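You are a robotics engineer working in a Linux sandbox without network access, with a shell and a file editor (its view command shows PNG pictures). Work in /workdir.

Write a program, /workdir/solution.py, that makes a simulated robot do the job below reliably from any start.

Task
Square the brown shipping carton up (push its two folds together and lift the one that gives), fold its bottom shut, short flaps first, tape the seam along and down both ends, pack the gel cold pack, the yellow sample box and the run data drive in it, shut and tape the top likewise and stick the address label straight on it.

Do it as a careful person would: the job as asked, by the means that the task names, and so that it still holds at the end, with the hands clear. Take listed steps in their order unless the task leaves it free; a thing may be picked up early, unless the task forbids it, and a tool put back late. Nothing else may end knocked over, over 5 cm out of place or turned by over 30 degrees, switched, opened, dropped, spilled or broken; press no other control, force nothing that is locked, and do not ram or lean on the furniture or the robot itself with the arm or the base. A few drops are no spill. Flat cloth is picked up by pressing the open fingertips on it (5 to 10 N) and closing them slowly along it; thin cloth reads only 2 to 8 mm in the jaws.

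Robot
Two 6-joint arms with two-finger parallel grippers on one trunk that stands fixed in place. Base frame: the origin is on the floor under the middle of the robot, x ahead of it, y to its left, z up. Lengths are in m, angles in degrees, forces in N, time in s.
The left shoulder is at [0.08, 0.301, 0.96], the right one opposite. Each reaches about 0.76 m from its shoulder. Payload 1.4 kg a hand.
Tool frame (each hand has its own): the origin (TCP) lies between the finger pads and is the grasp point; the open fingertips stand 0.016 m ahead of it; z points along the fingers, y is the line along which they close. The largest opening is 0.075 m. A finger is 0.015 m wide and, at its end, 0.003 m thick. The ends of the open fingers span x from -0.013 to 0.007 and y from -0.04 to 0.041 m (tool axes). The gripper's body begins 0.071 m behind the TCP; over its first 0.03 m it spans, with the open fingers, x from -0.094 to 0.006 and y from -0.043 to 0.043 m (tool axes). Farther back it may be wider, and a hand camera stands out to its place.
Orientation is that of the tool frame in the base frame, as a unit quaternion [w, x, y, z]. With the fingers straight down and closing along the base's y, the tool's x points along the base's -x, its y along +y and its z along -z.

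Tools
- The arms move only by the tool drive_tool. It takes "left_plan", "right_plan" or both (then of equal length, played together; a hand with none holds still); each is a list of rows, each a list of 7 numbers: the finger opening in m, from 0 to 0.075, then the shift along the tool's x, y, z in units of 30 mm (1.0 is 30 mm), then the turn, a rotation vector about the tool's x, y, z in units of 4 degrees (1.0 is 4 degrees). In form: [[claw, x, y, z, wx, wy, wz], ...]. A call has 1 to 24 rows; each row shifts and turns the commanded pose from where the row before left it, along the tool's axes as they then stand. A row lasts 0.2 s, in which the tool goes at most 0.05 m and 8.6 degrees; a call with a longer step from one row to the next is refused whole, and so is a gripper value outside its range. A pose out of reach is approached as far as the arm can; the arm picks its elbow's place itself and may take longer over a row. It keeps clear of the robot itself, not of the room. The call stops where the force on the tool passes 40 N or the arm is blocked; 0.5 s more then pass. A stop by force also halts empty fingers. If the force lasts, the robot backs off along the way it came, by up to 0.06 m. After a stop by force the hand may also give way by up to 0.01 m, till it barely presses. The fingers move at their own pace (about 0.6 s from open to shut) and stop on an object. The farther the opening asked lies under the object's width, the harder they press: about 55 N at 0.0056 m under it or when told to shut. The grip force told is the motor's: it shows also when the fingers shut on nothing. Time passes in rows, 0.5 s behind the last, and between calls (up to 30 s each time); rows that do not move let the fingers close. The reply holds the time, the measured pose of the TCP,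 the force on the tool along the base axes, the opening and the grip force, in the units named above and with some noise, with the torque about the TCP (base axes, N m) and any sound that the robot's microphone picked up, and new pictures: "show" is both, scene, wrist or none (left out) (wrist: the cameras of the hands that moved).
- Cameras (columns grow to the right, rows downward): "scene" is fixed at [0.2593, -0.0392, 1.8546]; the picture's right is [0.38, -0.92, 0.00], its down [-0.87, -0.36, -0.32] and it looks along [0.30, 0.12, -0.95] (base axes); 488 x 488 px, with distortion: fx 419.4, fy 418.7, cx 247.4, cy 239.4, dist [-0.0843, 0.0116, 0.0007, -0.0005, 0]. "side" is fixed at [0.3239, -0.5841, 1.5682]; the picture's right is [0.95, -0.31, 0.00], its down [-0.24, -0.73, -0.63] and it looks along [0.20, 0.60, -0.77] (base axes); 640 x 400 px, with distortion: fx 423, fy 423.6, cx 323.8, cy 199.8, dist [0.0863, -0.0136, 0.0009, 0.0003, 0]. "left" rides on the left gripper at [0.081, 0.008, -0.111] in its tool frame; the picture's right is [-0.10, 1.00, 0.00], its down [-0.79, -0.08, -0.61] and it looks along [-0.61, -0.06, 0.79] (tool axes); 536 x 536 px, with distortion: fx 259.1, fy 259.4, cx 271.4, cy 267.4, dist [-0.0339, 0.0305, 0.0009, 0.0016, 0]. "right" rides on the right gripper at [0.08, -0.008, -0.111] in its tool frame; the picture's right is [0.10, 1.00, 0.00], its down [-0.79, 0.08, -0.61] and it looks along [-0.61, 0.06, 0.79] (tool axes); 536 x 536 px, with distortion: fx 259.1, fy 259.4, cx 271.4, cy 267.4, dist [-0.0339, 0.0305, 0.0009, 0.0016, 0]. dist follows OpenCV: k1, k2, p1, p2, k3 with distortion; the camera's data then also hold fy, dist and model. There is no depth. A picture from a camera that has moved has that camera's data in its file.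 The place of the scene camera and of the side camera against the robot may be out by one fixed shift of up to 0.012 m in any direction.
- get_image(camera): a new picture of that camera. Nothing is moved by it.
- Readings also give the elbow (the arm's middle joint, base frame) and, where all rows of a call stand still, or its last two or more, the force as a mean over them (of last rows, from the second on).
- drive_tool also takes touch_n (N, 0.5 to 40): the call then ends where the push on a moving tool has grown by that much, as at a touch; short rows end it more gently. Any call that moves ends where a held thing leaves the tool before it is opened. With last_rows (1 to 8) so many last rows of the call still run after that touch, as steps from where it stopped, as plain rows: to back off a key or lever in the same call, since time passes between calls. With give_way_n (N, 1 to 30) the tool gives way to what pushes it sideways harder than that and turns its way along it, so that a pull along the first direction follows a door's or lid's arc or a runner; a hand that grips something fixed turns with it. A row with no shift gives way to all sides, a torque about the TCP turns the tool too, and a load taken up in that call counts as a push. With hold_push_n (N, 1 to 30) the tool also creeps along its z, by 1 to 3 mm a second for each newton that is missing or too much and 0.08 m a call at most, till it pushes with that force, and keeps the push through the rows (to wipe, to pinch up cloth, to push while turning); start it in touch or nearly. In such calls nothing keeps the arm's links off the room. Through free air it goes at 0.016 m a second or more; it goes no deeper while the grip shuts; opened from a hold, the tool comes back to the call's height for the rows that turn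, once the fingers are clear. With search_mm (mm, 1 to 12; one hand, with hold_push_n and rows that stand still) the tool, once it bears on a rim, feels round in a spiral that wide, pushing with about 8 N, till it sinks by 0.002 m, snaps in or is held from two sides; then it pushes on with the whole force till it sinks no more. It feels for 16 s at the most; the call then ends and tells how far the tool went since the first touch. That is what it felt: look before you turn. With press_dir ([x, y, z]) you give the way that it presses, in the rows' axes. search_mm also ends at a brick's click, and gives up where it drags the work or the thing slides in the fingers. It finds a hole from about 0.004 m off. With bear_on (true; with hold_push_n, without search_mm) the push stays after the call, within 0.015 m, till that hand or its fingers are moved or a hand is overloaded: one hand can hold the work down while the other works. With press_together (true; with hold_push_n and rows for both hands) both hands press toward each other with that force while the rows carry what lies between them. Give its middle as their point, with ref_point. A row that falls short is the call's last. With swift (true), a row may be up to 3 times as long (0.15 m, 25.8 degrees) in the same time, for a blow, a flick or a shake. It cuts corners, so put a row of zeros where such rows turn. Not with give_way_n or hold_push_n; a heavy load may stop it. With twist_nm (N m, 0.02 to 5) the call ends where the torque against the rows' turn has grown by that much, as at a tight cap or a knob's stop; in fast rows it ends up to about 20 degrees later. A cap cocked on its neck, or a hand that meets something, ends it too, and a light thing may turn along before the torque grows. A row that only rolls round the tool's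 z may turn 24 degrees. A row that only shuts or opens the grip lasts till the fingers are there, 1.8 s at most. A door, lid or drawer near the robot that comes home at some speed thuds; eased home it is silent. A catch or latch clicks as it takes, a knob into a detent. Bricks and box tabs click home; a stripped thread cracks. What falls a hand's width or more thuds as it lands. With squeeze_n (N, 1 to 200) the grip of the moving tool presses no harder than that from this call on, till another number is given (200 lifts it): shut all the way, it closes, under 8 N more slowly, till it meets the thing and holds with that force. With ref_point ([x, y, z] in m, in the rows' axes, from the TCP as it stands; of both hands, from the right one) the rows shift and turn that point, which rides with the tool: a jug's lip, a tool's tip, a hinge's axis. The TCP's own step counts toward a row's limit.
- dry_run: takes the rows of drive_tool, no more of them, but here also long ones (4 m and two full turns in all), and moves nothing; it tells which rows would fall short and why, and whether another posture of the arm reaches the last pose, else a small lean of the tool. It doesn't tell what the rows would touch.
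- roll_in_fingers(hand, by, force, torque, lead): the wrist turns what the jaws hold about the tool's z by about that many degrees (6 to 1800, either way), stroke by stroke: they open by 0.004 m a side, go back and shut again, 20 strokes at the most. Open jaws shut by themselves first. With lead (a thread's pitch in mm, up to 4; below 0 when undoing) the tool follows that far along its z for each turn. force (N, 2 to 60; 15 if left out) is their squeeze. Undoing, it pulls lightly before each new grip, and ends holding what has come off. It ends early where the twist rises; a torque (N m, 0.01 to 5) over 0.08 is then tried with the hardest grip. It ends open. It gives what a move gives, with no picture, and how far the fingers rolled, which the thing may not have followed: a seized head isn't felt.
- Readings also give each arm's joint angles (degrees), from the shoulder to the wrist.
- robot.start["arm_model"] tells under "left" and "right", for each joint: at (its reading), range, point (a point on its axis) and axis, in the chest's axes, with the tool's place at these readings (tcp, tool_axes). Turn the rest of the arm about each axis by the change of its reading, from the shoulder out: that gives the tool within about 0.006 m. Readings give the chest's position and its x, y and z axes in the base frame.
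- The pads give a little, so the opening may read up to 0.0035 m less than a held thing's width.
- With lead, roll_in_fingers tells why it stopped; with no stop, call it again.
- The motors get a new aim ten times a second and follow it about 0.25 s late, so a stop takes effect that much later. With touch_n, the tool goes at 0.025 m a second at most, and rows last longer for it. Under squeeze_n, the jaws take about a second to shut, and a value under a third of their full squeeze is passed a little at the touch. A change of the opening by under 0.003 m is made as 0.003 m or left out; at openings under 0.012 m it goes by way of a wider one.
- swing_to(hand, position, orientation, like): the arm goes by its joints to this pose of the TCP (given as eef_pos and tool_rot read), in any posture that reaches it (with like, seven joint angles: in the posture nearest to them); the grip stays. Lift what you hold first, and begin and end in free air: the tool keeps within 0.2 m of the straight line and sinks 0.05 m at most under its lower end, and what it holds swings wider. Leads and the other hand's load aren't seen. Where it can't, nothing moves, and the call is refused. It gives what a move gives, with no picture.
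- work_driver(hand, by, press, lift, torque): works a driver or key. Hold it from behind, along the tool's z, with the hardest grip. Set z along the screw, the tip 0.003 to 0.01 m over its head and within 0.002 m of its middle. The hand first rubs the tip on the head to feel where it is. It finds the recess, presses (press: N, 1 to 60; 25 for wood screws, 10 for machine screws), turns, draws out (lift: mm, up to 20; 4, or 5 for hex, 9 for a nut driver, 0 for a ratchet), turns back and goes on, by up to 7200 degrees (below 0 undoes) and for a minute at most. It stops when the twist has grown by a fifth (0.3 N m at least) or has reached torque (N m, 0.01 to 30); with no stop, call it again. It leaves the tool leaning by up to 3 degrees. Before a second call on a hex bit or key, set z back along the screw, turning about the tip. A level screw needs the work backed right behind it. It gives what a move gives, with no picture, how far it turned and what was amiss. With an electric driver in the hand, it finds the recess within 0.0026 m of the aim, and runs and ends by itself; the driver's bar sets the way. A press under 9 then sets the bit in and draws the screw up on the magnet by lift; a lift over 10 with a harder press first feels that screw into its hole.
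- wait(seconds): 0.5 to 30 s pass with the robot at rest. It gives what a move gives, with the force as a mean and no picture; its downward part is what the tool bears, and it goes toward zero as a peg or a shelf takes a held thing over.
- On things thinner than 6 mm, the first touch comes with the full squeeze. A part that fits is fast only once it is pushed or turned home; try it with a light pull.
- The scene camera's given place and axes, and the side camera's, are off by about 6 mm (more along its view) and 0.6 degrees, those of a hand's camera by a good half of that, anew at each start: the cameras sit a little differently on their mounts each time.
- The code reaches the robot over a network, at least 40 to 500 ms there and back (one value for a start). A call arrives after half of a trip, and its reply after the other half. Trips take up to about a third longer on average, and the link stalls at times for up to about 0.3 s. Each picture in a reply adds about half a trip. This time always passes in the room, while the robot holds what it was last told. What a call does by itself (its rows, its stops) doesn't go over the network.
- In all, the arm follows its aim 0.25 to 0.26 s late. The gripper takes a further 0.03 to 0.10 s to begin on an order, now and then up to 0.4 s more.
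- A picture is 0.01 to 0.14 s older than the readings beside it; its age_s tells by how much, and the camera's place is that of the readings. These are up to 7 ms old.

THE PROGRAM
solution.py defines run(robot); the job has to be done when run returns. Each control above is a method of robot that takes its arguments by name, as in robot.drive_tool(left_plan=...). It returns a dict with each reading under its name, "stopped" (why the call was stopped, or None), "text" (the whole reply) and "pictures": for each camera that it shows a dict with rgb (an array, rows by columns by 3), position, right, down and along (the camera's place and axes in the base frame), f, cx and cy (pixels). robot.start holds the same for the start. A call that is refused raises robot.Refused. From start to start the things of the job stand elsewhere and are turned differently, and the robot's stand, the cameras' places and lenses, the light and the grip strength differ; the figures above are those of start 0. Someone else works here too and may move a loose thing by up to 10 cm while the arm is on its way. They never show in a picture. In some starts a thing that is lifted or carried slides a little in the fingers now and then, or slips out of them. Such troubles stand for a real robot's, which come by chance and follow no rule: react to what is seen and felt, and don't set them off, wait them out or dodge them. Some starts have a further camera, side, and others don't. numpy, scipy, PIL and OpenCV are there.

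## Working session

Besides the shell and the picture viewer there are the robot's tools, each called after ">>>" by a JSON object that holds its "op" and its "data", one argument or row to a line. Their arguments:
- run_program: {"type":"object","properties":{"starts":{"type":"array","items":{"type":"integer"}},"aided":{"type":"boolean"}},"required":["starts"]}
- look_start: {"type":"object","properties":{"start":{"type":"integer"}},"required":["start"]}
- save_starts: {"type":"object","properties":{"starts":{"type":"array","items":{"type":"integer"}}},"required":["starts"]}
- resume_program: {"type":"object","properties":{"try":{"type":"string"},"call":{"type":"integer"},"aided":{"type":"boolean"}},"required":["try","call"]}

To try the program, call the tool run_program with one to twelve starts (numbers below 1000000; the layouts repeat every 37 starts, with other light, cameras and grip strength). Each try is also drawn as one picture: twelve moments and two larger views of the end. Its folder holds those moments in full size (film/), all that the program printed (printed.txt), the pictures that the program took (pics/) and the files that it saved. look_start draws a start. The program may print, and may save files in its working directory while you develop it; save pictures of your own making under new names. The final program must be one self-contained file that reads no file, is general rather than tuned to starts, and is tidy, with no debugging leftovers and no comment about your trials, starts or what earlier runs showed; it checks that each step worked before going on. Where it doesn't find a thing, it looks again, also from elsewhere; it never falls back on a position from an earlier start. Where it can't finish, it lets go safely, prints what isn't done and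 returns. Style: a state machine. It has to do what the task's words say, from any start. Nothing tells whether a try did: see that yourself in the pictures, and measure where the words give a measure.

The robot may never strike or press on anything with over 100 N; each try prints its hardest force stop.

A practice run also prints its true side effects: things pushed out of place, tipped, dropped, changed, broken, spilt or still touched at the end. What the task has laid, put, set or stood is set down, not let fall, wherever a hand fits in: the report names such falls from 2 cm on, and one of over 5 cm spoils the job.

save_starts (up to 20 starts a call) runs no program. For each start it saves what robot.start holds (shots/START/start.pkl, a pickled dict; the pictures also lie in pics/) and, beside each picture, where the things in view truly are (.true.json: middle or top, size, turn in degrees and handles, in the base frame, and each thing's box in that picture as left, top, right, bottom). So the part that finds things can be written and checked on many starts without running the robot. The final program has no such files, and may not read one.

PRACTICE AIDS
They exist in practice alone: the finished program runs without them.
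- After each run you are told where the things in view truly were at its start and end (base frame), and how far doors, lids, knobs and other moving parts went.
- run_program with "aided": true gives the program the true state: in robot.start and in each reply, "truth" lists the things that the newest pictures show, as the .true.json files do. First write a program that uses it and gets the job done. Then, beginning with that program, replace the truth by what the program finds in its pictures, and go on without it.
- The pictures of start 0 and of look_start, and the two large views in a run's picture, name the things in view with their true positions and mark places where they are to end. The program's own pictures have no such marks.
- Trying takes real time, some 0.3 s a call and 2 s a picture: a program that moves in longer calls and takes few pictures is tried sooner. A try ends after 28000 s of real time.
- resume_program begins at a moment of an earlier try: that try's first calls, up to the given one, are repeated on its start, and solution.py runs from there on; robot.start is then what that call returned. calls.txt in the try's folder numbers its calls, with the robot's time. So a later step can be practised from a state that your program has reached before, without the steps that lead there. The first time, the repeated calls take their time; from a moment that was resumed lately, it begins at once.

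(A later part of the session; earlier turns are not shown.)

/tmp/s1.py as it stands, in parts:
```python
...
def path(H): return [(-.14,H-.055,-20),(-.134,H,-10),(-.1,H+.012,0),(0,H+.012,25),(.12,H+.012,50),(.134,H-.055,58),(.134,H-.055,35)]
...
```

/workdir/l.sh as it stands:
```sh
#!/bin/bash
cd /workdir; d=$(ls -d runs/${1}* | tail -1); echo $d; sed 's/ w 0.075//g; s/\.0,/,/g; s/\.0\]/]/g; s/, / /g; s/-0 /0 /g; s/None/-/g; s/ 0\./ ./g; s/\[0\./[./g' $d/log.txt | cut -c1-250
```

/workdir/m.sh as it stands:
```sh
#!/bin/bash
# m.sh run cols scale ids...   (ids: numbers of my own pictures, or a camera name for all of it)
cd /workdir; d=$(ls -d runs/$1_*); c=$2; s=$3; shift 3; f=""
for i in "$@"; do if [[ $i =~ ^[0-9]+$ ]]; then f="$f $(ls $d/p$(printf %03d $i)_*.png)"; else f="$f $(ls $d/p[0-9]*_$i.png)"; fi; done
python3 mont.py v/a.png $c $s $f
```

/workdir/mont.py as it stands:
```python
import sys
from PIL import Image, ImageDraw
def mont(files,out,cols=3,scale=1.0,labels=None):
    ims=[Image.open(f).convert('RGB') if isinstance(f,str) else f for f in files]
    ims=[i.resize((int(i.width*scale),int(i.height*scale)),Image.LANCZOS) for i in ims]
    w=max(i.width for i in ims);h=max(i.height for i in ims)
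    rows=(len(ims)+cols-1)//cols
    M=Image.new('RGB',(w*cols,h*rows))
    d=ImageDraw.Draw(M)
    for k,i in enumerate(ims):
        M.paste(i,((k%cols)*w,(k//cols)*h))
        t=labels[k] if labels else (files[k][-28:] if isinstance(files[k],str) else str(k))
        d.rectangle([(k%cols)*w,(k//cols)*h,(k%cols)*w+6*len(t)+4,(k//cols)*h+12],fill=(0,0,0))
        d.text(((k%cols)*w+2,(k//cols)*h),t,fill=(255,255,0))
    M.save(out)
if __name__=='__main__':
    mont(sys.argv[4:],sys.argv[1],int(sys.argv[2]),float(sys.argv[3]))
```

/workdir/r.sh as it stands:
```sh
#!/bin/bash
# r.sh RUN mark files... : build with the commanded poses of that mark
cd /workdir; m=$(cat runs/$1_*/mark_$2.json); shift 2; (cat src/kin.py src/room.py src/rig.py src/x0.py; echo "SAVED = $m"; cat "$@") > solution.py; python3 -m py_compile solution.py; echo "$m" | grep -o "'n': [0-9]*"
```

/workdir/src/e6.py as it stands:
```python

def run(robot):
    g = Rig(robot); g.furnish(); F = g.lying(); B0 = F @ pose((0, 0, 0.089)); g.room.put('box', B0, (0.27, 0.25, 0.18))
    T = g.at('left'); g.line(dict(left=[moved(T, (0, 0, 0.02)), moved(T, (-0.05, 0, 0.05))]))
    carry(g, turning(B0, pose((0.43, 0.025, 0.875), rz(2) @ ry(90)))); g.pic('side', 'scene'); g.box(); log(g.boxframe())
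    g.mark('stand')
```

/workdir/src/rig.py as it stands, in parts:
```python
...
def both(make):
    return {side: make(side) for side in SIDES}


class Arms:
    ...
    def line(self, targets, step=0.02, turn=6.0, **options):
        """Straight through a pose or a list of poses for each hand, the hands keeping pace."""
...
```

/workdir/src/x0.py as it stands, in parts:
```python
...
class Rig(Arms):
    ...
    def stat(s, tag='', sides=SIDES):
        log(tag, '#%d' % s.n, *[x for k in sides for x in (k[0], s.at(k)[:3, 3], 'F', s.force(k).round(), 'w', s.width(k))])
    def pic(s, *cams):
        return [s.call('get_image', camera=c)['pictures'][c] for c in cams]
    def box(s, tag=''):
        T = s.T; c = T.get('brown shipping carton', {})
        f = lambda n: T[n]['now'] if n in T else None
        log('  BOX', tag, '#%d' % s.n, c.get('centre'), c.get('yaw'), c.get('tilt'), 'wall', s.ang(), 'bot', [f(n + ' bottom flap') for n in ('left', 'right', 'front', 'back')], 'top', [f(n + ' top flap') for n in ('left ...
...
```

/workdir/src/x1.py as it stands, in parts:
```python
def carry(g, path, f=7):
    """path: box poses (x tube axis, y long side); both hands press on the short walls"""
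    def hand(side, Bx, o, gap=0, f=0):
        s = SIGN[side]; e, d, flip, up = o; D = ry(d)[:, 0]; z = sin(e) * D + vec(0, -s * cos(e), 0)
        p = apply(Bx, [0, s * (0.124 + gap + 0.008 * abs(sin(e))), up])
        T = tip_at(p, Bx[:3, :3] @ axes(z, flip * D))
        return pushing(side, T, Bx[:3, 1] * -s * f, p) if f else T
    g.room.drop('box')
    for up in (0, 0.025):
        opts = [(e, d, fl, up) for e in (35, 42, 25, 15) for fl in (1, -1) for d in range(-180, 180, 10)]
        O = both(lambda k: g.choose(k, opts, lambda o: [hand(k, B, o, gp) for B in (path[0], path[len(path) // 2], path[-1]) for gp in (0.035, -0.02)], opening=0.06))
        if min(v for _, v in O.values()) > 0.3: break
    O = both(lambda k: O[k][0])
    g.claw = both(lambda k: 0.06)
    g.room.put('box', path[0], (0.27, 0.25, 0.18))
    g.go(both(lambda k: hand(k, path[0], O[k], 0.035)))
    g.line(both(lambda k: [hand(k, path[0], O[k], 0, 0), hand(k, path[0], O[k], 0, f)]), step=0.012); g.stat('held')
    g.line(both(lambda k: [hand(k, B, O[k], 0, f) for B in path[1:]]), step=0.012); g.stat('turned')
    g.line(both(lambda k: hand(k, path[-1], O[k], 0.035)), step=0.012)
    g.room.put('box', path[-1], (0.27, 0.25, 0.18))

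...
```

>>> {"op": "resume_program", "data": {
  "try": "017_start3",
  "call": 50,
  "aided": true
}}

```text
start 3: the program ran to its end; ended at 152 s after 9 calls; force stops 0; side effects: parcel back is still touched; picture: runs/019_start3/film.png
truly, at the start (base frame, m): brown shipping carton middle [0.489, 0.168, 0.742], turned -91.0 degrees; gel cold pack middle [0.426, 0.609, 0.757], turned -134.0 degrees; brown shipping carton inside top [0.444, 0.168, 0.828], turned -91.0 degrees; yellow sample box middle [0.485, 0.538, 0.765], turned -137.0 degrees; run data drive middle [0.544, 0.467, 0.754], turned -141.0 degrees; address label middle [0.391, -0.358, 0.821], turned -88.0 degrees; brown shipping carton back bottom flap middle [0.392, -0.001, 0.752], turned to 0.0 degrees (shut 90.0, open 0.0); brown shipping carton right bottom flap middle [0.396, -0.036, 0.745], turned to -0.0 degrees (shut 90.0, open 0.0); brown shipping carton front bottom flap middle [0.395, 0.169, 0.742], turned to 0.0 degrees (shut 90.0, open 0.0); brown shipping carton back wall middle [0.486, -0.002, 0.752], turned to 178.0 degrees (shut 90.0, open 0.0); brown shipping carton left bottom flap middle [0.399, 0.204, 0.749], turned to 0.0 degrees (shut 90.0, open 0.0); blue tape gun middle [0.43, -0.203, 0.774], turned 12.0 degrees; brown shipping carton left wall middle [0.489, 0.203, 0.749], turned to 2.0 degrees (shut 90.0, open 0.0); brown shipping carton back top flap middle [0.58, -0.004, 0.752], turned to 0.0 degrees (shut 90.0, open 0.0); outgoing goods board middle [0.485, 0.538, 0.742], turned -140.0 degrees; brown shipping carton front top flap middle [0.583, 0.166, 0.742], turned to 0.0 degrees (shut 90.0, open 0.0)
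truly, at the end (base frame, m): brown shipping carton middle [0.497, 0.071, 0.742], turned -89.0 degrees; gel cold pack middle [0.426, 0.609, 0.757], turned -134.0 degrees; brown shipping carton inside top [0.453, 0.07, 0.828], turned -89.0 degrees; yellow sample box middle [0.485, 0.538, 0.765], turned -137.0 degrees; run data drive middle [0.544, 0.467, 0.754], turned -141.0 degrees; address label middle [0.391, -0.358, 0.821], turned -88.0 degrees; brown shipping carton right wall middle [0.5, -0.115, 0.798], turned to 40.9 degrees (shut 90.0, open 0.0); brown shipping carton back wall middle [0.499, -0.057, 0.857], turned to 139.1 degrees (shut 90.0, open 0.0); brown shipping carton right bottom flap middle [0.411, -0.116, 0.798], turned to -0.0 degrees (shut 90.0, open 0.0); brown shipping carton back bottom flap middle [0.406, -0.059, 0.857], turned to 0.1 degrees (shut 90.0, open 0.0); brown shipping carton left wall middle [0.496, 0.128, 0.801], turned to 40.9 degrees (shut 90.0, open 0.0); brown shipping carton left bottom flap middle [0.406, 0.126, 0.801], turned to 0.0 degrees (shut 90.0, open 0.0); blue tape gun middle [0.43, -0.203, 0.774], turned 12.0 degrees; brown shipping carton right top flap middle [0.59, -0.113, 0.798], turned to -0.0 degrees (shut 90.0, open 0.0); brown shipping carton back top flap middle [0.593, -0.056, 0.857], turned to 0.0 degrees (shut 90.0, open 0.0); brown shipping carton left top flap middle [0.586, 0.13, 0.801], turned to 0.0 degrees (shut 90.0, open 0.0)
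truly, parts that move: brown shipping carton back bottom flap turns from 90 (shut) to 0 (open) degrees: 0 at the start, 0 to 0.1 on the way, 0.1 at the end; brown shipping carton right bottom flap turns from 90 (shut) to 0 (open) degrees: -0 at the start, -0 to -0 on the way, -0 at the end; brown shipping carton front bottom flap turns from 90 (shut) to 0 (open) degrees: 0 at the start, 0 to 0 on the way, -0 at the end; brown shipping carton back wall turns from 90 (shut) to 0 (open) degrees: 178 at the start, 88.9 to 178 on the way, 139.1 at the end; brown shipping carton left bottom flap turns from 90 (shut) to 0 (open) degrees: 0 at the start, 0 to 0 on the way, 0 at the end; brown shipping carton left wall turns from 90 (shut) to 0 (open) degrees: 2 at the start, 2 to 91.1 on the way, 40.9 at the end; brown shipping carton back top flap turns from 90 (shut) to 0 (open) degrees: 0 at the start, 0 to 0 on the way, 0 at the end; brown shipping carton front top flap turns from 90 (shut) to 0 (open) degrees: 0 at the start, 0 to 0.3 on the way, 0.3 at the end
```

```bash
cd /workdir && ./l.sh; ./m.sh 019 2 0.7 1 2
```

```text
runs/019_start3
chose left (35 20 -1 0) 1.0
!! chose right (42 20 1 0) -0.041
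chose left (35 20 -1 .025) .822
chose right (35 20 1 .025) .477
held #54 l [.476 .218 .862] F [0 6 0] w .06 r [.498 -0.06 .859] F [0 -7 1] w .06
turned #55 l [.462 .141 .932] F [-2 -4 8] w .06 r [.466 -0.08 .929] F [1 -1 8] w .06
  BOX  #58 [.497 .071 .742] -89.0 0 wall 40.9 bot [0 0 0 .1] top [0 0 .3 0]
[[1 -0.02 0 .498] [.02 1 0 .007] [0 0 1 .77] [0 0 0 1]]
MARK stand 59
```

View /workdir/v/a.png

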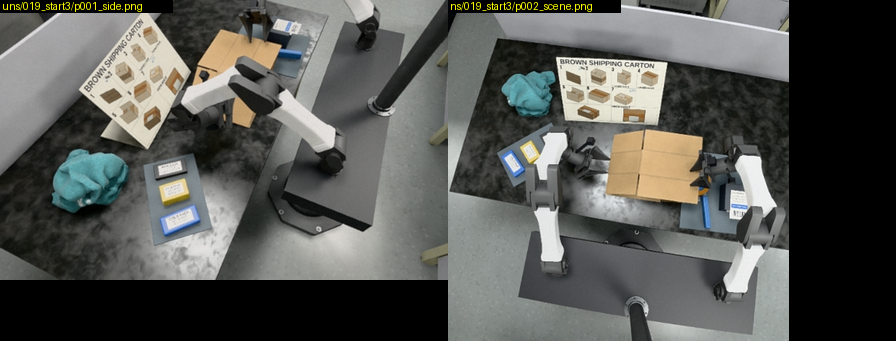

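```bash
cd /workdir && python3 - <<'EOF'
s=open('src/x1.py').read()
s=s.replace("    g.line(both(lambda k: [hand(k, B, O[k], 0, f) for B in path[1:]]), step=0.012); g.stat('turned')\n","""    for i in range(1, len(path), 2):
        g.line(both(lambda k: [hand(k, B, O[k], 0, f) for B in path[i:i + 2]]), step=0.012); g.stat('t'); g.pic('scene'); g.box()
""")
open('src/x1.py','w').write(s)
EOF
./r.sh 017 end src/x1.py src/e6.py
```

```text
'n': 50
```

>>> {"op": "resume_program", "data": {
  "try": "017_start3",
  "call": 50,
  "aided": true
}}

```text
start 3: the program ran to its end; ended at 161 s after 20 calls; force stops 0; side effects: parcel back is still touched; picture: runs/020_start3/film.png
truly, at the start (base frame, m): brown shipping carton middle [0.489, 0.168, 0.742], turned -91.0 degrees; gel cold pack middle [0.426, 0.609, 0.757], turned -134.0 degrees; brown shipping carton inside top [0.444, 0.168, 0.828], turned -91.0 degrees; yellow sample box middle [0.485, 0.538, 0.765], turned -137.0 degrees; run data drive middle [0.544, 0.467, 0.754], turned -141.0 degrees; address label middle [0.391, -0.358, 0.821], turned -88.0 degrees; brown shipping carton back bottom flap middle [0.392, -0.001, 0.752], turned to 0.0 degrees (shut 90.0, open 0.0); brown shipping carton right bottom flap middle [0.396, -0.036, 0.745], turned to -0.0 degrees (shut 90.0, open 0.0); brown shipping carton front bottom flap middle [0.395, 0.169, 0.742], turned to 0.0 degrees (shut 90.0, open 0.0); brown shipping carton back wall middle [0.486, -0.002, 0.752], turned to 178.0 degrees (shut 90.0, open 0.0); brown shipping carton left bottom flap middle [0.399, 0.204, 0.749], turned to 0.0 degrees (shut 90.0, open 0.0); blue tape gun middle [0.43, -0.203, 0.774], turned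 12.0 degrees; brown shipping carton left wall middle [0.489, 0.203, 0.749], turned to 2.0 degrees (shut 90.0, open 0.0); brown shipping carton back top flap middle [0.58, -0.004, 0.752], turned to 0.0 degrees (shut 90.0, open 0.0); outgoing goods board middle [0.485, 0.538, 0.742], turned -140.0 degrees; brown shipping carton front top flap middle [0.583, 0.166, 0.742], turned to 0.0 degrees (shut 90.0, open 0.0)
truly, at the end (base frame, m): brown shipping carton middle [0.502, 0.09, 0.742], turned -87.0 degrees; gel cold pack middle [0.426, 0.609, 0.757], turned -134.0 degrees; brown shipping carton inside top [0.458, 0.087, 0.828], turned -87.0 degrees; yellow sample box middle [0.485, 0.538, 0.765], turned -137.0 degrees; run data drive middle [0.544, 0.467, 0.754], turned -141.0 degrees; address label middle [0.391, -0.358, 0.821], turned -88.0 degrees; brown shipping carton left wall middle [0.499, 0.147, 0.801], turned to 41.0 degrees (shut 90.0, open 0.0); brown shipping carton right bottom flap middle [0.422, -0.1, 0.798], turned to 0.5 degrees (shut 90.0, open 0.0); brown shipping carton left bottom flap middle [0.409, 0.142, 0.801], turned to -0.0 degrees (shut 90.0, open 0.0); brown shipping carton right wall middle [0.512, -0.096, 0.798], turned to 41.0 degrees (shut 90.0, open 0.0); brown shipping carton back bottom flap middle [0.415, -0.043, 0.857], turned to 0.1 degrees (shut 90.0, open 0.0); blue tape gun middle [0.43, -0.203, 0.774], turned 12.0 degrees; brown shipping carton back wall middle [0.509, -0.038, 0.857], turned to 139.0 degrees (shut 90.0, open 0.0); brown shipping carton left top flap middle [0.589, 0.151, 0.801], turned to 0.0 degrees (shut 90.0, open 0.0); brown shipping carton right top flap middle [0.602, -0.091, 0.798], turned to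 -0.0 degrees (shut 90.0, open 0.0); brown shipping carton back top flap middle [0.602, -0.033, 0.857], turned to 0.1 degrees (shut 90.0, open 0.0)
truly, parts that move: brown shipping carton back bottom flap turns from 90 (shut) to 0 (open) degrees: 0 at the start, 0 to 0.1 on the way, 0.1 at the end; brown shipping carton right bottom flap turns from 90 (shut) to 0 (open) degrees: -0 at the start, -0 to 0.5 on the way, 0.5 at the end; brown shipping carton front bottom flap turns from 90 (shut) to 0 (open) degrees: 0 at the start, 0 to 0.3 on the way, 0.2 at the end; brown shipping carton back wall turns from 90 (shut) to 0 (open) degrees: 178 at the start, 88.9 to 178 on the way, 139 at the end; brown shipping carton left bottom flap turns from 90 (shut) to 0 (open) degrees: 0 at the start, 0 to 0 on the way, -0 at the end; brown shipping carton left wall turns from 90 (shut) to 0 (open) degrees: 2 at the start, 2 to 91.1 on the way, 41 at the end; brown shipping carton back top flap turns from 90 (shut) to 0 (open) degrees: 0 at the start, 0 to 0.1 on the way, 0.1 at the end; brown shipping carton front top flap turns from 90 (shut) to 0 (open) degrees: 0 at the start, 0 to 0.3 on the way, 0.3 at the end
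```

```bash
cd /workdir && ./l.sh | cut -c1-130; python3 - <<'EOF'
from PIL import Image
import glob
fs=sorted(glob.glob('/workdir/runs/020*/p*_scene.png'))[:6]
W=Image.new('RGB',(1200,520))
for i,f in enumerate(fs): W.paste(Image.open(f).crop((110,140,430,348)).resize((400,260)),(i%3*400,i//3*260))
W.save('/workdir/v/a.png')
EOF
```

```text
runs/020_start3
chose left (35 20 -1 0) 1.0
!! chose right (42 20 1 0) -0.041
chose left (35 20 -1 .025) .822
chose right (35 20 1 .025) .477
held #54 l [.477 .218 .862] F [-1 6 1] w .06 r [.498 -0.06 .859] F [0 -7 0] w .06
t #55 l [.473 .214 .886] F [0 6 -4] w .06 r [.492 -0.063 .883] F [-1 -6 -2] w .06
  BOX  #56 [.501 .067 .754] -91.0 6 wall 87.2 bot [0 0 0 0] top [0 0 .3 0]
t #57 l [.465 .19 .924] F [0 1 -2] w .06 r [.479 -0.059 .922] F [-1 -1 -2] w .06
  BOX  #58 [.513 .083 .794] -80.0 26 wall 58.4 bot [0 .1 .3 0] top [0 0 .3 0]
t #59 l [.46 .176 .949] F [-4 -1 0] w .06 r [.473 -0.069 .947] F [-1 0 0] w .06
  BOX  #60 [.502 .086 .742] -87.0 0 wall 79.0 bot [0 .5 .3 .1] top [0 0 .3 .1]
t #61 l [.458 .163 .94] F [1 1 -0] w .06 r [.464 -0.078 .94] F [-4 2 -0] w .06
  BOX  #62 [.502 .086 .742] -87.0 0 wall 79.0 bot [0 .5 .3 .1] top [0 0 .3 .1]
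t #63 l [.459 .146 .924] F [1 -2 2] w .06 r [.46 -0.085 .923] F [-2 0 1] w .06
  BOX  #64 [.502 .087 .742] -87.0 0 wall 61.3 bot [0 .5 .3 .1] top [0 0 .3 .1]
t #65 l [.452 .149 .894] F [0 0 0] w .06 r [.459 -0.086 .902] F [3 1 2] w .06
  BOX  #66 [.502 .09 .742] -87.0 0 wall 49.6 bot [0 .5 .2 .1] top [0 0 .3 .1]
  BOX  #69 [.502 .09 .742] -87.0 0 wall 41.0 bot [0 .5 .2 .1] top [0 0 .3 .1]
[[.999 -0.05 0 .506] [.05 .999 0 .026] [0 0 1 .77] [0 0 0 1]]
MARK stand 70
```

View /workdir/v/a.png

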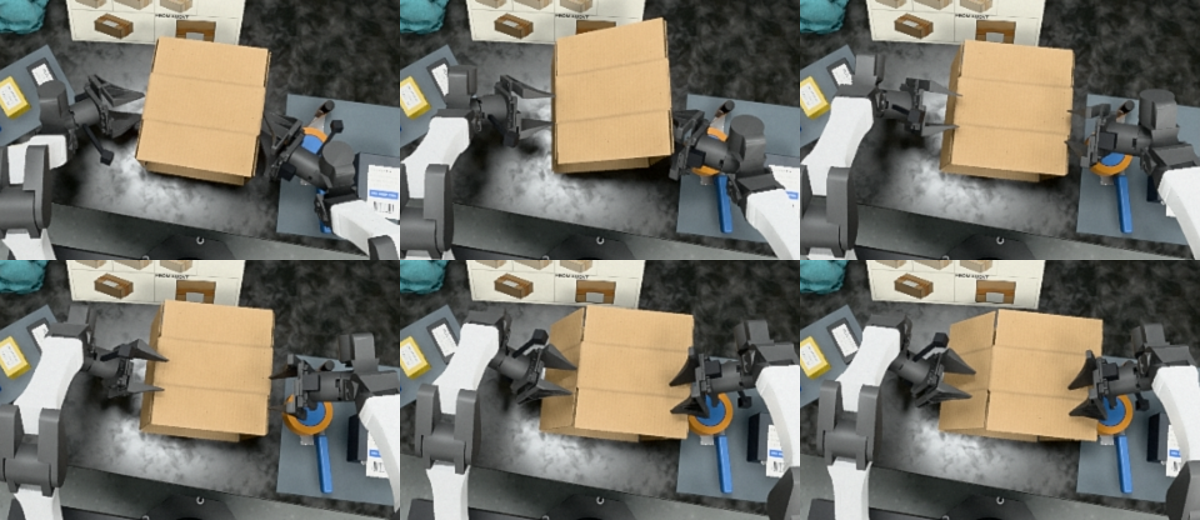

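```bash
cd /workdir && ls && wc -l src/*.py && cat b.sh r.sh m.sh l.sh
```

```text
__pycache__
b.sh
l.sh
lay.py
m.sh
mock.py
mont.py
ortho.py
pics
r.sh
runs
shots
solution.py
src
start0
tab.py
v
   43 src/cam.py
   36 src/e1.py
   21 src/e2.py
   18 src/e3.py
   16 src/e4.py
   20 src/e5.py
    6 src/e6.py
  179 src/kin.py
  162 src/rig.py
   89 src/room.py
   69 src/x0.py
   28 src/x1.py
  687 total
#!/bin/sh
cd /workdir; cat src/kin.py src/room.py src/rig.py src/x0.py "$@" > solution.py; python3 -m py_compile solution.py
#!/bin/bash
# r.sh RUN mark files... : build with the commanded poses of that mark
cd /workdir; m=$(cat runs/$1_*/mark_$2.json); shift 2; (cat src/kin.py src/room.py src/rig.py src/x0.py; echo "SAVED = $m"; cat "$@") > solution.py; python3 -m py_compile solution.py; echo "$m" | grep -o "'n': [0-9]*"
#!/bin/bash
# m.sh run cols scale ids...   (ids: numbers of my own pictures, or a camera name for all of it)
cd /workdir; d=$(ls -d runs/$1_*); c=$2; s=$3; shift 3; f=""
for i in "$@"; do if [[ $i =~ ^[0-9]+$ ]]; then f="$f $(ls $d/p$(printf %03d $i)_*.png)"; else f="$f $(ls $d/p[0-9]*_$i.png)"; fi; done
python3 mont.py v/a.png $c $s $f
#!/bin/bash
cd /workdir; d=$(ls -d runs/${1}* | tail -1); echo $d; sed 's/ w 0.075//g; s/\.0,/,/g; s/\.0\]/]/g; s/, / /g; s/-0 /0 /g; s/None/-/g; s/ 0\./ ./g; s/\[0\./[./g' $d/log.txt | cut -c1-250
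```

```bash
cd /workdir && cat src/kin.py src/room.py
```

```text
import math
import numpy as np
import cv2
from scipy.spatial.transform import Rotation

SIDES = ("left", "right")
SIGN = {"left": 1.0, "right": -1.0}
UP = np.array([0.0, 0.0, 1.0])
Q_LOW = np.array([-148.0, -88.0, 2.0, -88.0, 2.0, -118.0])
Q_HIGH = np.array([173.0, 118.0, 175.0, 88.0, 178.0, 118.0])
STIFFNESS = np.array([80.0, 80.0, 80.0, 18.0, 11.0, 11.0])
TIP = np.array([0.0, 0.0, 0.016])
WRIST_TO_TCP = np.array([0.044, 0.0, 0.1663])


def vec(*a):
    return np.array(a, float)


def unit(v):
    v = np.asarray(v, float)
    return v / np.linalg.norm(v)


def rot(axis, deg):
    return Rotation.from_rotvec(unit(axis) * math.radians(deg)).as_matrix()


def rx(deg):
    c, s = math.cos(math.radians(deg)), math.sin(math.radians(deg))
    return np.array([[1, 0, 0], [0, c, -s], [0, s, c]])


def ry(deg):
    c, s = math.cos(math.radians(deg)), math.sin(math.radians(deg))
    return np.array([[c, 0, s], [0, 1, 0], [-s, 0, c]])


def rz(deg):
    c, s = math.cos(math.radians(deg)), math.sin(math.radians(deg))
    return np.array([[c, -s, 0], [s, c, 0], [0, 0, 1]])


def rotvec(R):
    return Rotation.from_matrix(R).as_rotvec()


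def from_rotvec(v):
    return Rotation.from_rotvec(v).as_matrix()


def angle_of(R):
    return math.degrees(math.acos(max(-1.0, min(1.0, (np.trace(R) - 1) / 2))))


def wrap(deg, period=360.0):
    return (deg + period / 2) % period - period / 2


def pose(p, R=None):
    T = np.eye(4)
    T[:3, 3] = p
    if R is not None:
        T[:3, :3] = R
    return T


def inv(T):
    return pose(-T[:3, :3].T @ T[:3, 3], T[:3, :3].T)


def apply(T, p):
    return np.asarray(p, float) @ T[:3, :3].T + T[:3, 3]


def axes(z, x):
    """Orientation with this z axis and an x axis as near as may be to the given one."""
    z = unit(z)
    x = unit(np.asarray(x, float) - z * np.dot(x, z))
    return np.column_stack([x, np.cross(z, x), z])


def moved(T, shift):
    return pose(T[:3, 3] + np.asarray(shift, float), T[:3, :3])


def tip_at(p, R):
    """The tool pose that has the ends of the fingers at p."""
    return pose(np.asarray(p, float) - R @ TIP, R)


def aim(yaw, pitch, roll=0.0):
    """The tool's orientation: heading, lean of the fingers outward from straight down, and roll."""
    return rz(yaw) @ ry(180 - pitch) @ rz(roll)


def heading(v):
    return math.degrees(math.atan2(v[1], v[0]))


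def sin(deg):
    return math.sin(math.radians(deg))


def cos(deg):
    return math.cos(math.radians(deg))


def blend(A, B, t):
    R = A[:3, :3] @ from_rotvec(rotvec(A[:3, :3].T @ B[:3, :3]) * t)
    return pose(A[:3, 3] * (1 - t) + B[:3, 3] * t, R)


def spins(axis, deg):
    """Rotation matrices about the x, y or z axis (0, 1, 2) for an array of angles."""
    c, s = np.cos(np.radians(deg)), np.sin(np.radians(deg))
    i, j = (axis + 1) % 3, (axis + 2) % 3
    R = np.zeros((len(c), 3, 3))
    R[:, axis, axis], R[:, i, i], R[:, j, j], R[:, j, i], R[:, i, j] = 1, c, c, s, -s
    return R


def arm_points(side, Q):
    """Shoulder, elbow, wrist pitch joint, wrist centre and tool pose for rows of joint angles."""
    s, Q = SIGN[side], np.atleast_2d(Q)
    Y = spins(2, -s * Q[:, 0])
    shoulder = vec(0.06, 0.3 * s, 0.96) + Y @ vec(0.02, 0, 0)
    elbow = shoulder + Y @ spins(1, Q[:, 1]) @ vec(0, 0, 0.264)
    pitch = elbow + Y @ spins(1, Q[:, 1] + Q[:, 2]) @ vec(-0.06, 0, 0.245)
    C = Y @ spins(1, Q[:, 1] + Q[:, 2] + Q[:, 3])
    wrist = pitch + C @ vec(0, 0, 0.074)
    T = np.tile(np.eye(4), (len(Q), 1, 1))
    T[:, :3, :3] = C @ spins(0, s * (90 - Q[:, 4])) @ spins(2, -s * Q[:, 5])
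    T[:, :3, 3] = wrist + T[:, :3, :3] @ WRIST_TO_TCP
    return shoulder, elbow, pitch, wrist, T


def fk(side, q):
    return arm_points(side, q)[4][0]


def ik(side, T):
    """Joint angles for a tool pose and their least distance from a limit (below 0: out of reach)."""
    s = SIGN[side]
    R = T[:3, :3]
    w = T[:3, 3] - R @ WRIST_TO_TCP - vec(0.06, 0.3 * s, 0.96)
    yaw = math.degrees(math.atan2(w[1], w[0]))
    M = rz(-yaw) @ R
    c = math.degrees(math.atan2(M[0, 2], M[2, 2]))
    c = wrap(c - 135) + 135
    beta = math.degrees(math.asin(max(-1.0, min(1.0, -M[1, 2]))))
    gamma = math.degrees(math.atan2(M[1, 0], M[1, 1]))
    r = math.hypot(w[0], w[1]) - 0.02 - 0.074 * math.sin(math.radians(c))
    h = w[2] - 0.074 * math.cos(math.radians(c))
    upper, fore, kink = 0.264, math.hypot(0.06, 0.245), math.degrees(math.atan2(0.06, 0.245))
    d = math.hypot(r, h)
    cos_bend = (d * d - upper ** 2 - fore ** 2) / (2 * upper * fore)
    bend = math.acos(max(-1.0, min(1.0, cos_bend)))
    a = math.degrees(math.atan2(r, h) - math.atan2(fore * math.sin(bend), upper + fore * math.cos(bend)))
    b = math.degrees(bend) + kink
    q = vec(-s * yaw, a, b, c - a - b, 90 - s * beta, -s * gamma)
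    margin = min(np.min(q - Q_LOW), np.min(Q_HIGH - q), (upper + fore - 0.004 - d) * 1000)
    return q, margin


def jacobian(side, q):
    """Shift (m) and turn (rad) of the tool per radian of each joint."""
    T = arm_points(side, np.vstack([q, q + 0.01 * np.eye(6)]))[4]
    D = T[1:, :3, :3] @ T[0, :3, :3].T
    return np.vstack([(T[1:, :3, 3] - T[0, :3, 3]).T, D[:, 2, 1], D[:, 0, 2], D[:, 1, 0]]) / math.radians(0.01)


def pushing(side, T, force, at=None, more=()):
    """The pose to command so that the soft arm stands at T while it exerts these forces at these points."""
    q = ik(side, T)[0]
    wrench = np.zeros(6)
    for f, p in [(force, T[:3, 3] if at is None else at), *more]:
        wrench += np.r_[f, np.cross(np.asarray(p) - T[:3, 3], f)]
    return fk(side, q + np.degrees(jacobian(side, q).T @ wrench / STIFFNESS))


def hand_balls(opening):
    """Balls (x, y, z, radius in the tool frame) that fill the gripper; the first four are the fingers' ends."""
    y = opening / 2
    pairs = [(-0.003, y + 0.002, 0.008, 0.008), (-0.010, y + 0.002, -0.015, 0.014), (-0.008, y, -0.048, 0.016),
             (-0.042, y, -0.052, 0.018), (-0.018, 0.019, -0.090, 0.027), (-0.070, 0.019, -0.090, 0.027)]
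    balls = [(x, s * side, z, r) for x, side, z, r in pairs for s in (1, -1)]
    return np.array(balls + [(-0.044, 0, -0.125, 0.036), (0.081, 0, -0.111, 0.022), (0.03, 0, -0.122, 0.014)])


class Room:
    """What stands around the arms, as named blocks, and how far the arms keep from it."""

    def __init__(self):
        self.blocks = {}
        self.put("stand", pose((0.0, 0, 0.85)), (0.29, 0.84, 0.09))
        self.load = {side: np.zeros((0, 4)) for side in SIDES}

    def put(self, name, T, size):
        self.blocks[name] = (inv(T), np.asarray(size, float) / 2)

    def drop(self, *prefixes):
        self.blocks = {name: b for name, b in self.blocks.items() if not name.startswith(prefixes)}

    def balls(self, side, Q, opening):
        shoulder, elbow, pitch, wrist, T = arm_points(side, Q)
        hand = np.vstack([hand_balls(opening), self.load[side]])
        links = [wrist, pitch] + [elbow + (pitch - elbow) * t for t in (0, 0.25, 0.5, 0.75)]
        links += [shoulder + (elbow - shoulder) * t for t in (0.45, 0.72)]
        centres = np.einsum("nij,mj->nmi", T[:, :3, :3], hand[:, :3]) + T[:, None, :3, 3]
        radii = np.r_[hand[:, 3], 0.043, 0.043, 0.05, 0.042, 0.036, 0.036, 0.04, 0.04]
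        return np.concatenate([centres, np.stack(links, 1)], 1), radii

    def distance(self, points, skip=()):
        """Signed distance of points from the nearest block."""
        least = np.full(points.shape[:-1], 1.0)
        for name, (back, half) in self.blocks.items():
            if not name.startswith(skip):
                d = np.abs(apply(back, points)) - half
                least = np.minimum(least, np.linalg.norm(np.maximum(d, 0), axis=-1) + np.minimum(d.max(-1), 0))
        return least

    def clearance(self, side, Q, opening, other=None, skip=(), touch=()):
        """Least gap for each row of joint angles; only the fingers' ends may meet the blocks in touch."""
        centres, radii = self.balls(side, Q, opening)
        gap = self.distance(centres, skip) - radii
        if touch:
            gap[:, :4] = self.distance(centres[:, :4], skip + touch) - radii[:4]
        gap = gap.min(1)
        if other is not None:
            apart = np.linalg.norm(centres[:, :, None] - other[0][:, None], axis=-1) - radii[:, None] - other[1]
            gap = np.minimum(gap, apart.min((1, 2)))
        return gap

    def route(self, side, start, goal, opening, other):
        """Joint angles to pass through from start to goal, clear of the room and of the other arm."""
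        ends = np.maximum(self.clearance(side, np.array([start, goal]), opening, other), -0.02) - 0.004

        def cost(nodes):
            Q = np.vstack([np.linspace(a, b, int(np.abs(b - a).max() / 2.5) + 2) for a, b in zip(nodes, nodes[1:])])
            steps = np.linalg.norm(np.diff(arm_points(side, Q)[4][:, :3, 3], axis=0), axis=1)
            gone = np.r_[0, np.cumsum(steps)]
            wanted = np.minimum(0.035, np.minimum(ends[0] + 0.2 * gone, ends[1] + 0.2 * (gone[-1] - gone)))
            short = max(0.0, (wanted - self.clearance(side, Q, opening, other)).max())
            turn = sum(np.abs(b - a).max() for a, b in zip(nodes, nodes[1:]))
            return gone[-1] + turn / 300 + (1 + 100 * short if short else 0), short

        def raised(q, by):
            return np.clip(q - by * vec(0, 1, 0.35, -0.6, 0, 0), Q_LOW + 3, Q_HIGH - 3)

        best = [start, goal]
        least, short = cost(best)
        if not short:
            return best
        random = np.random.default_rng(0)
        for n in range(260):
            if n < 16:
                middle = [raised(start, (0, 12, 25, 45)[n % 4]), raised(goal, (0, 12, 25, 45)[n // 4])]
            else:
                around = best[1:-1] if n % 2 and len(best) > 2 else [raised(start, 25), raised(goal, 25)]
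                spread = random.choice([6, 15, 30])
                middle = [np.clip(q + random.normal(0, spread, 6), Q_LOW + 3, Q_HIGH - 3) for q in around]
            value, lack = cost([start, *middle, goal])
            if value < least:
                best, least, short = [start, *middle, goal], value, lack
            if not short and n >= 15:
                break
        return best if short < 0.015 else None
```

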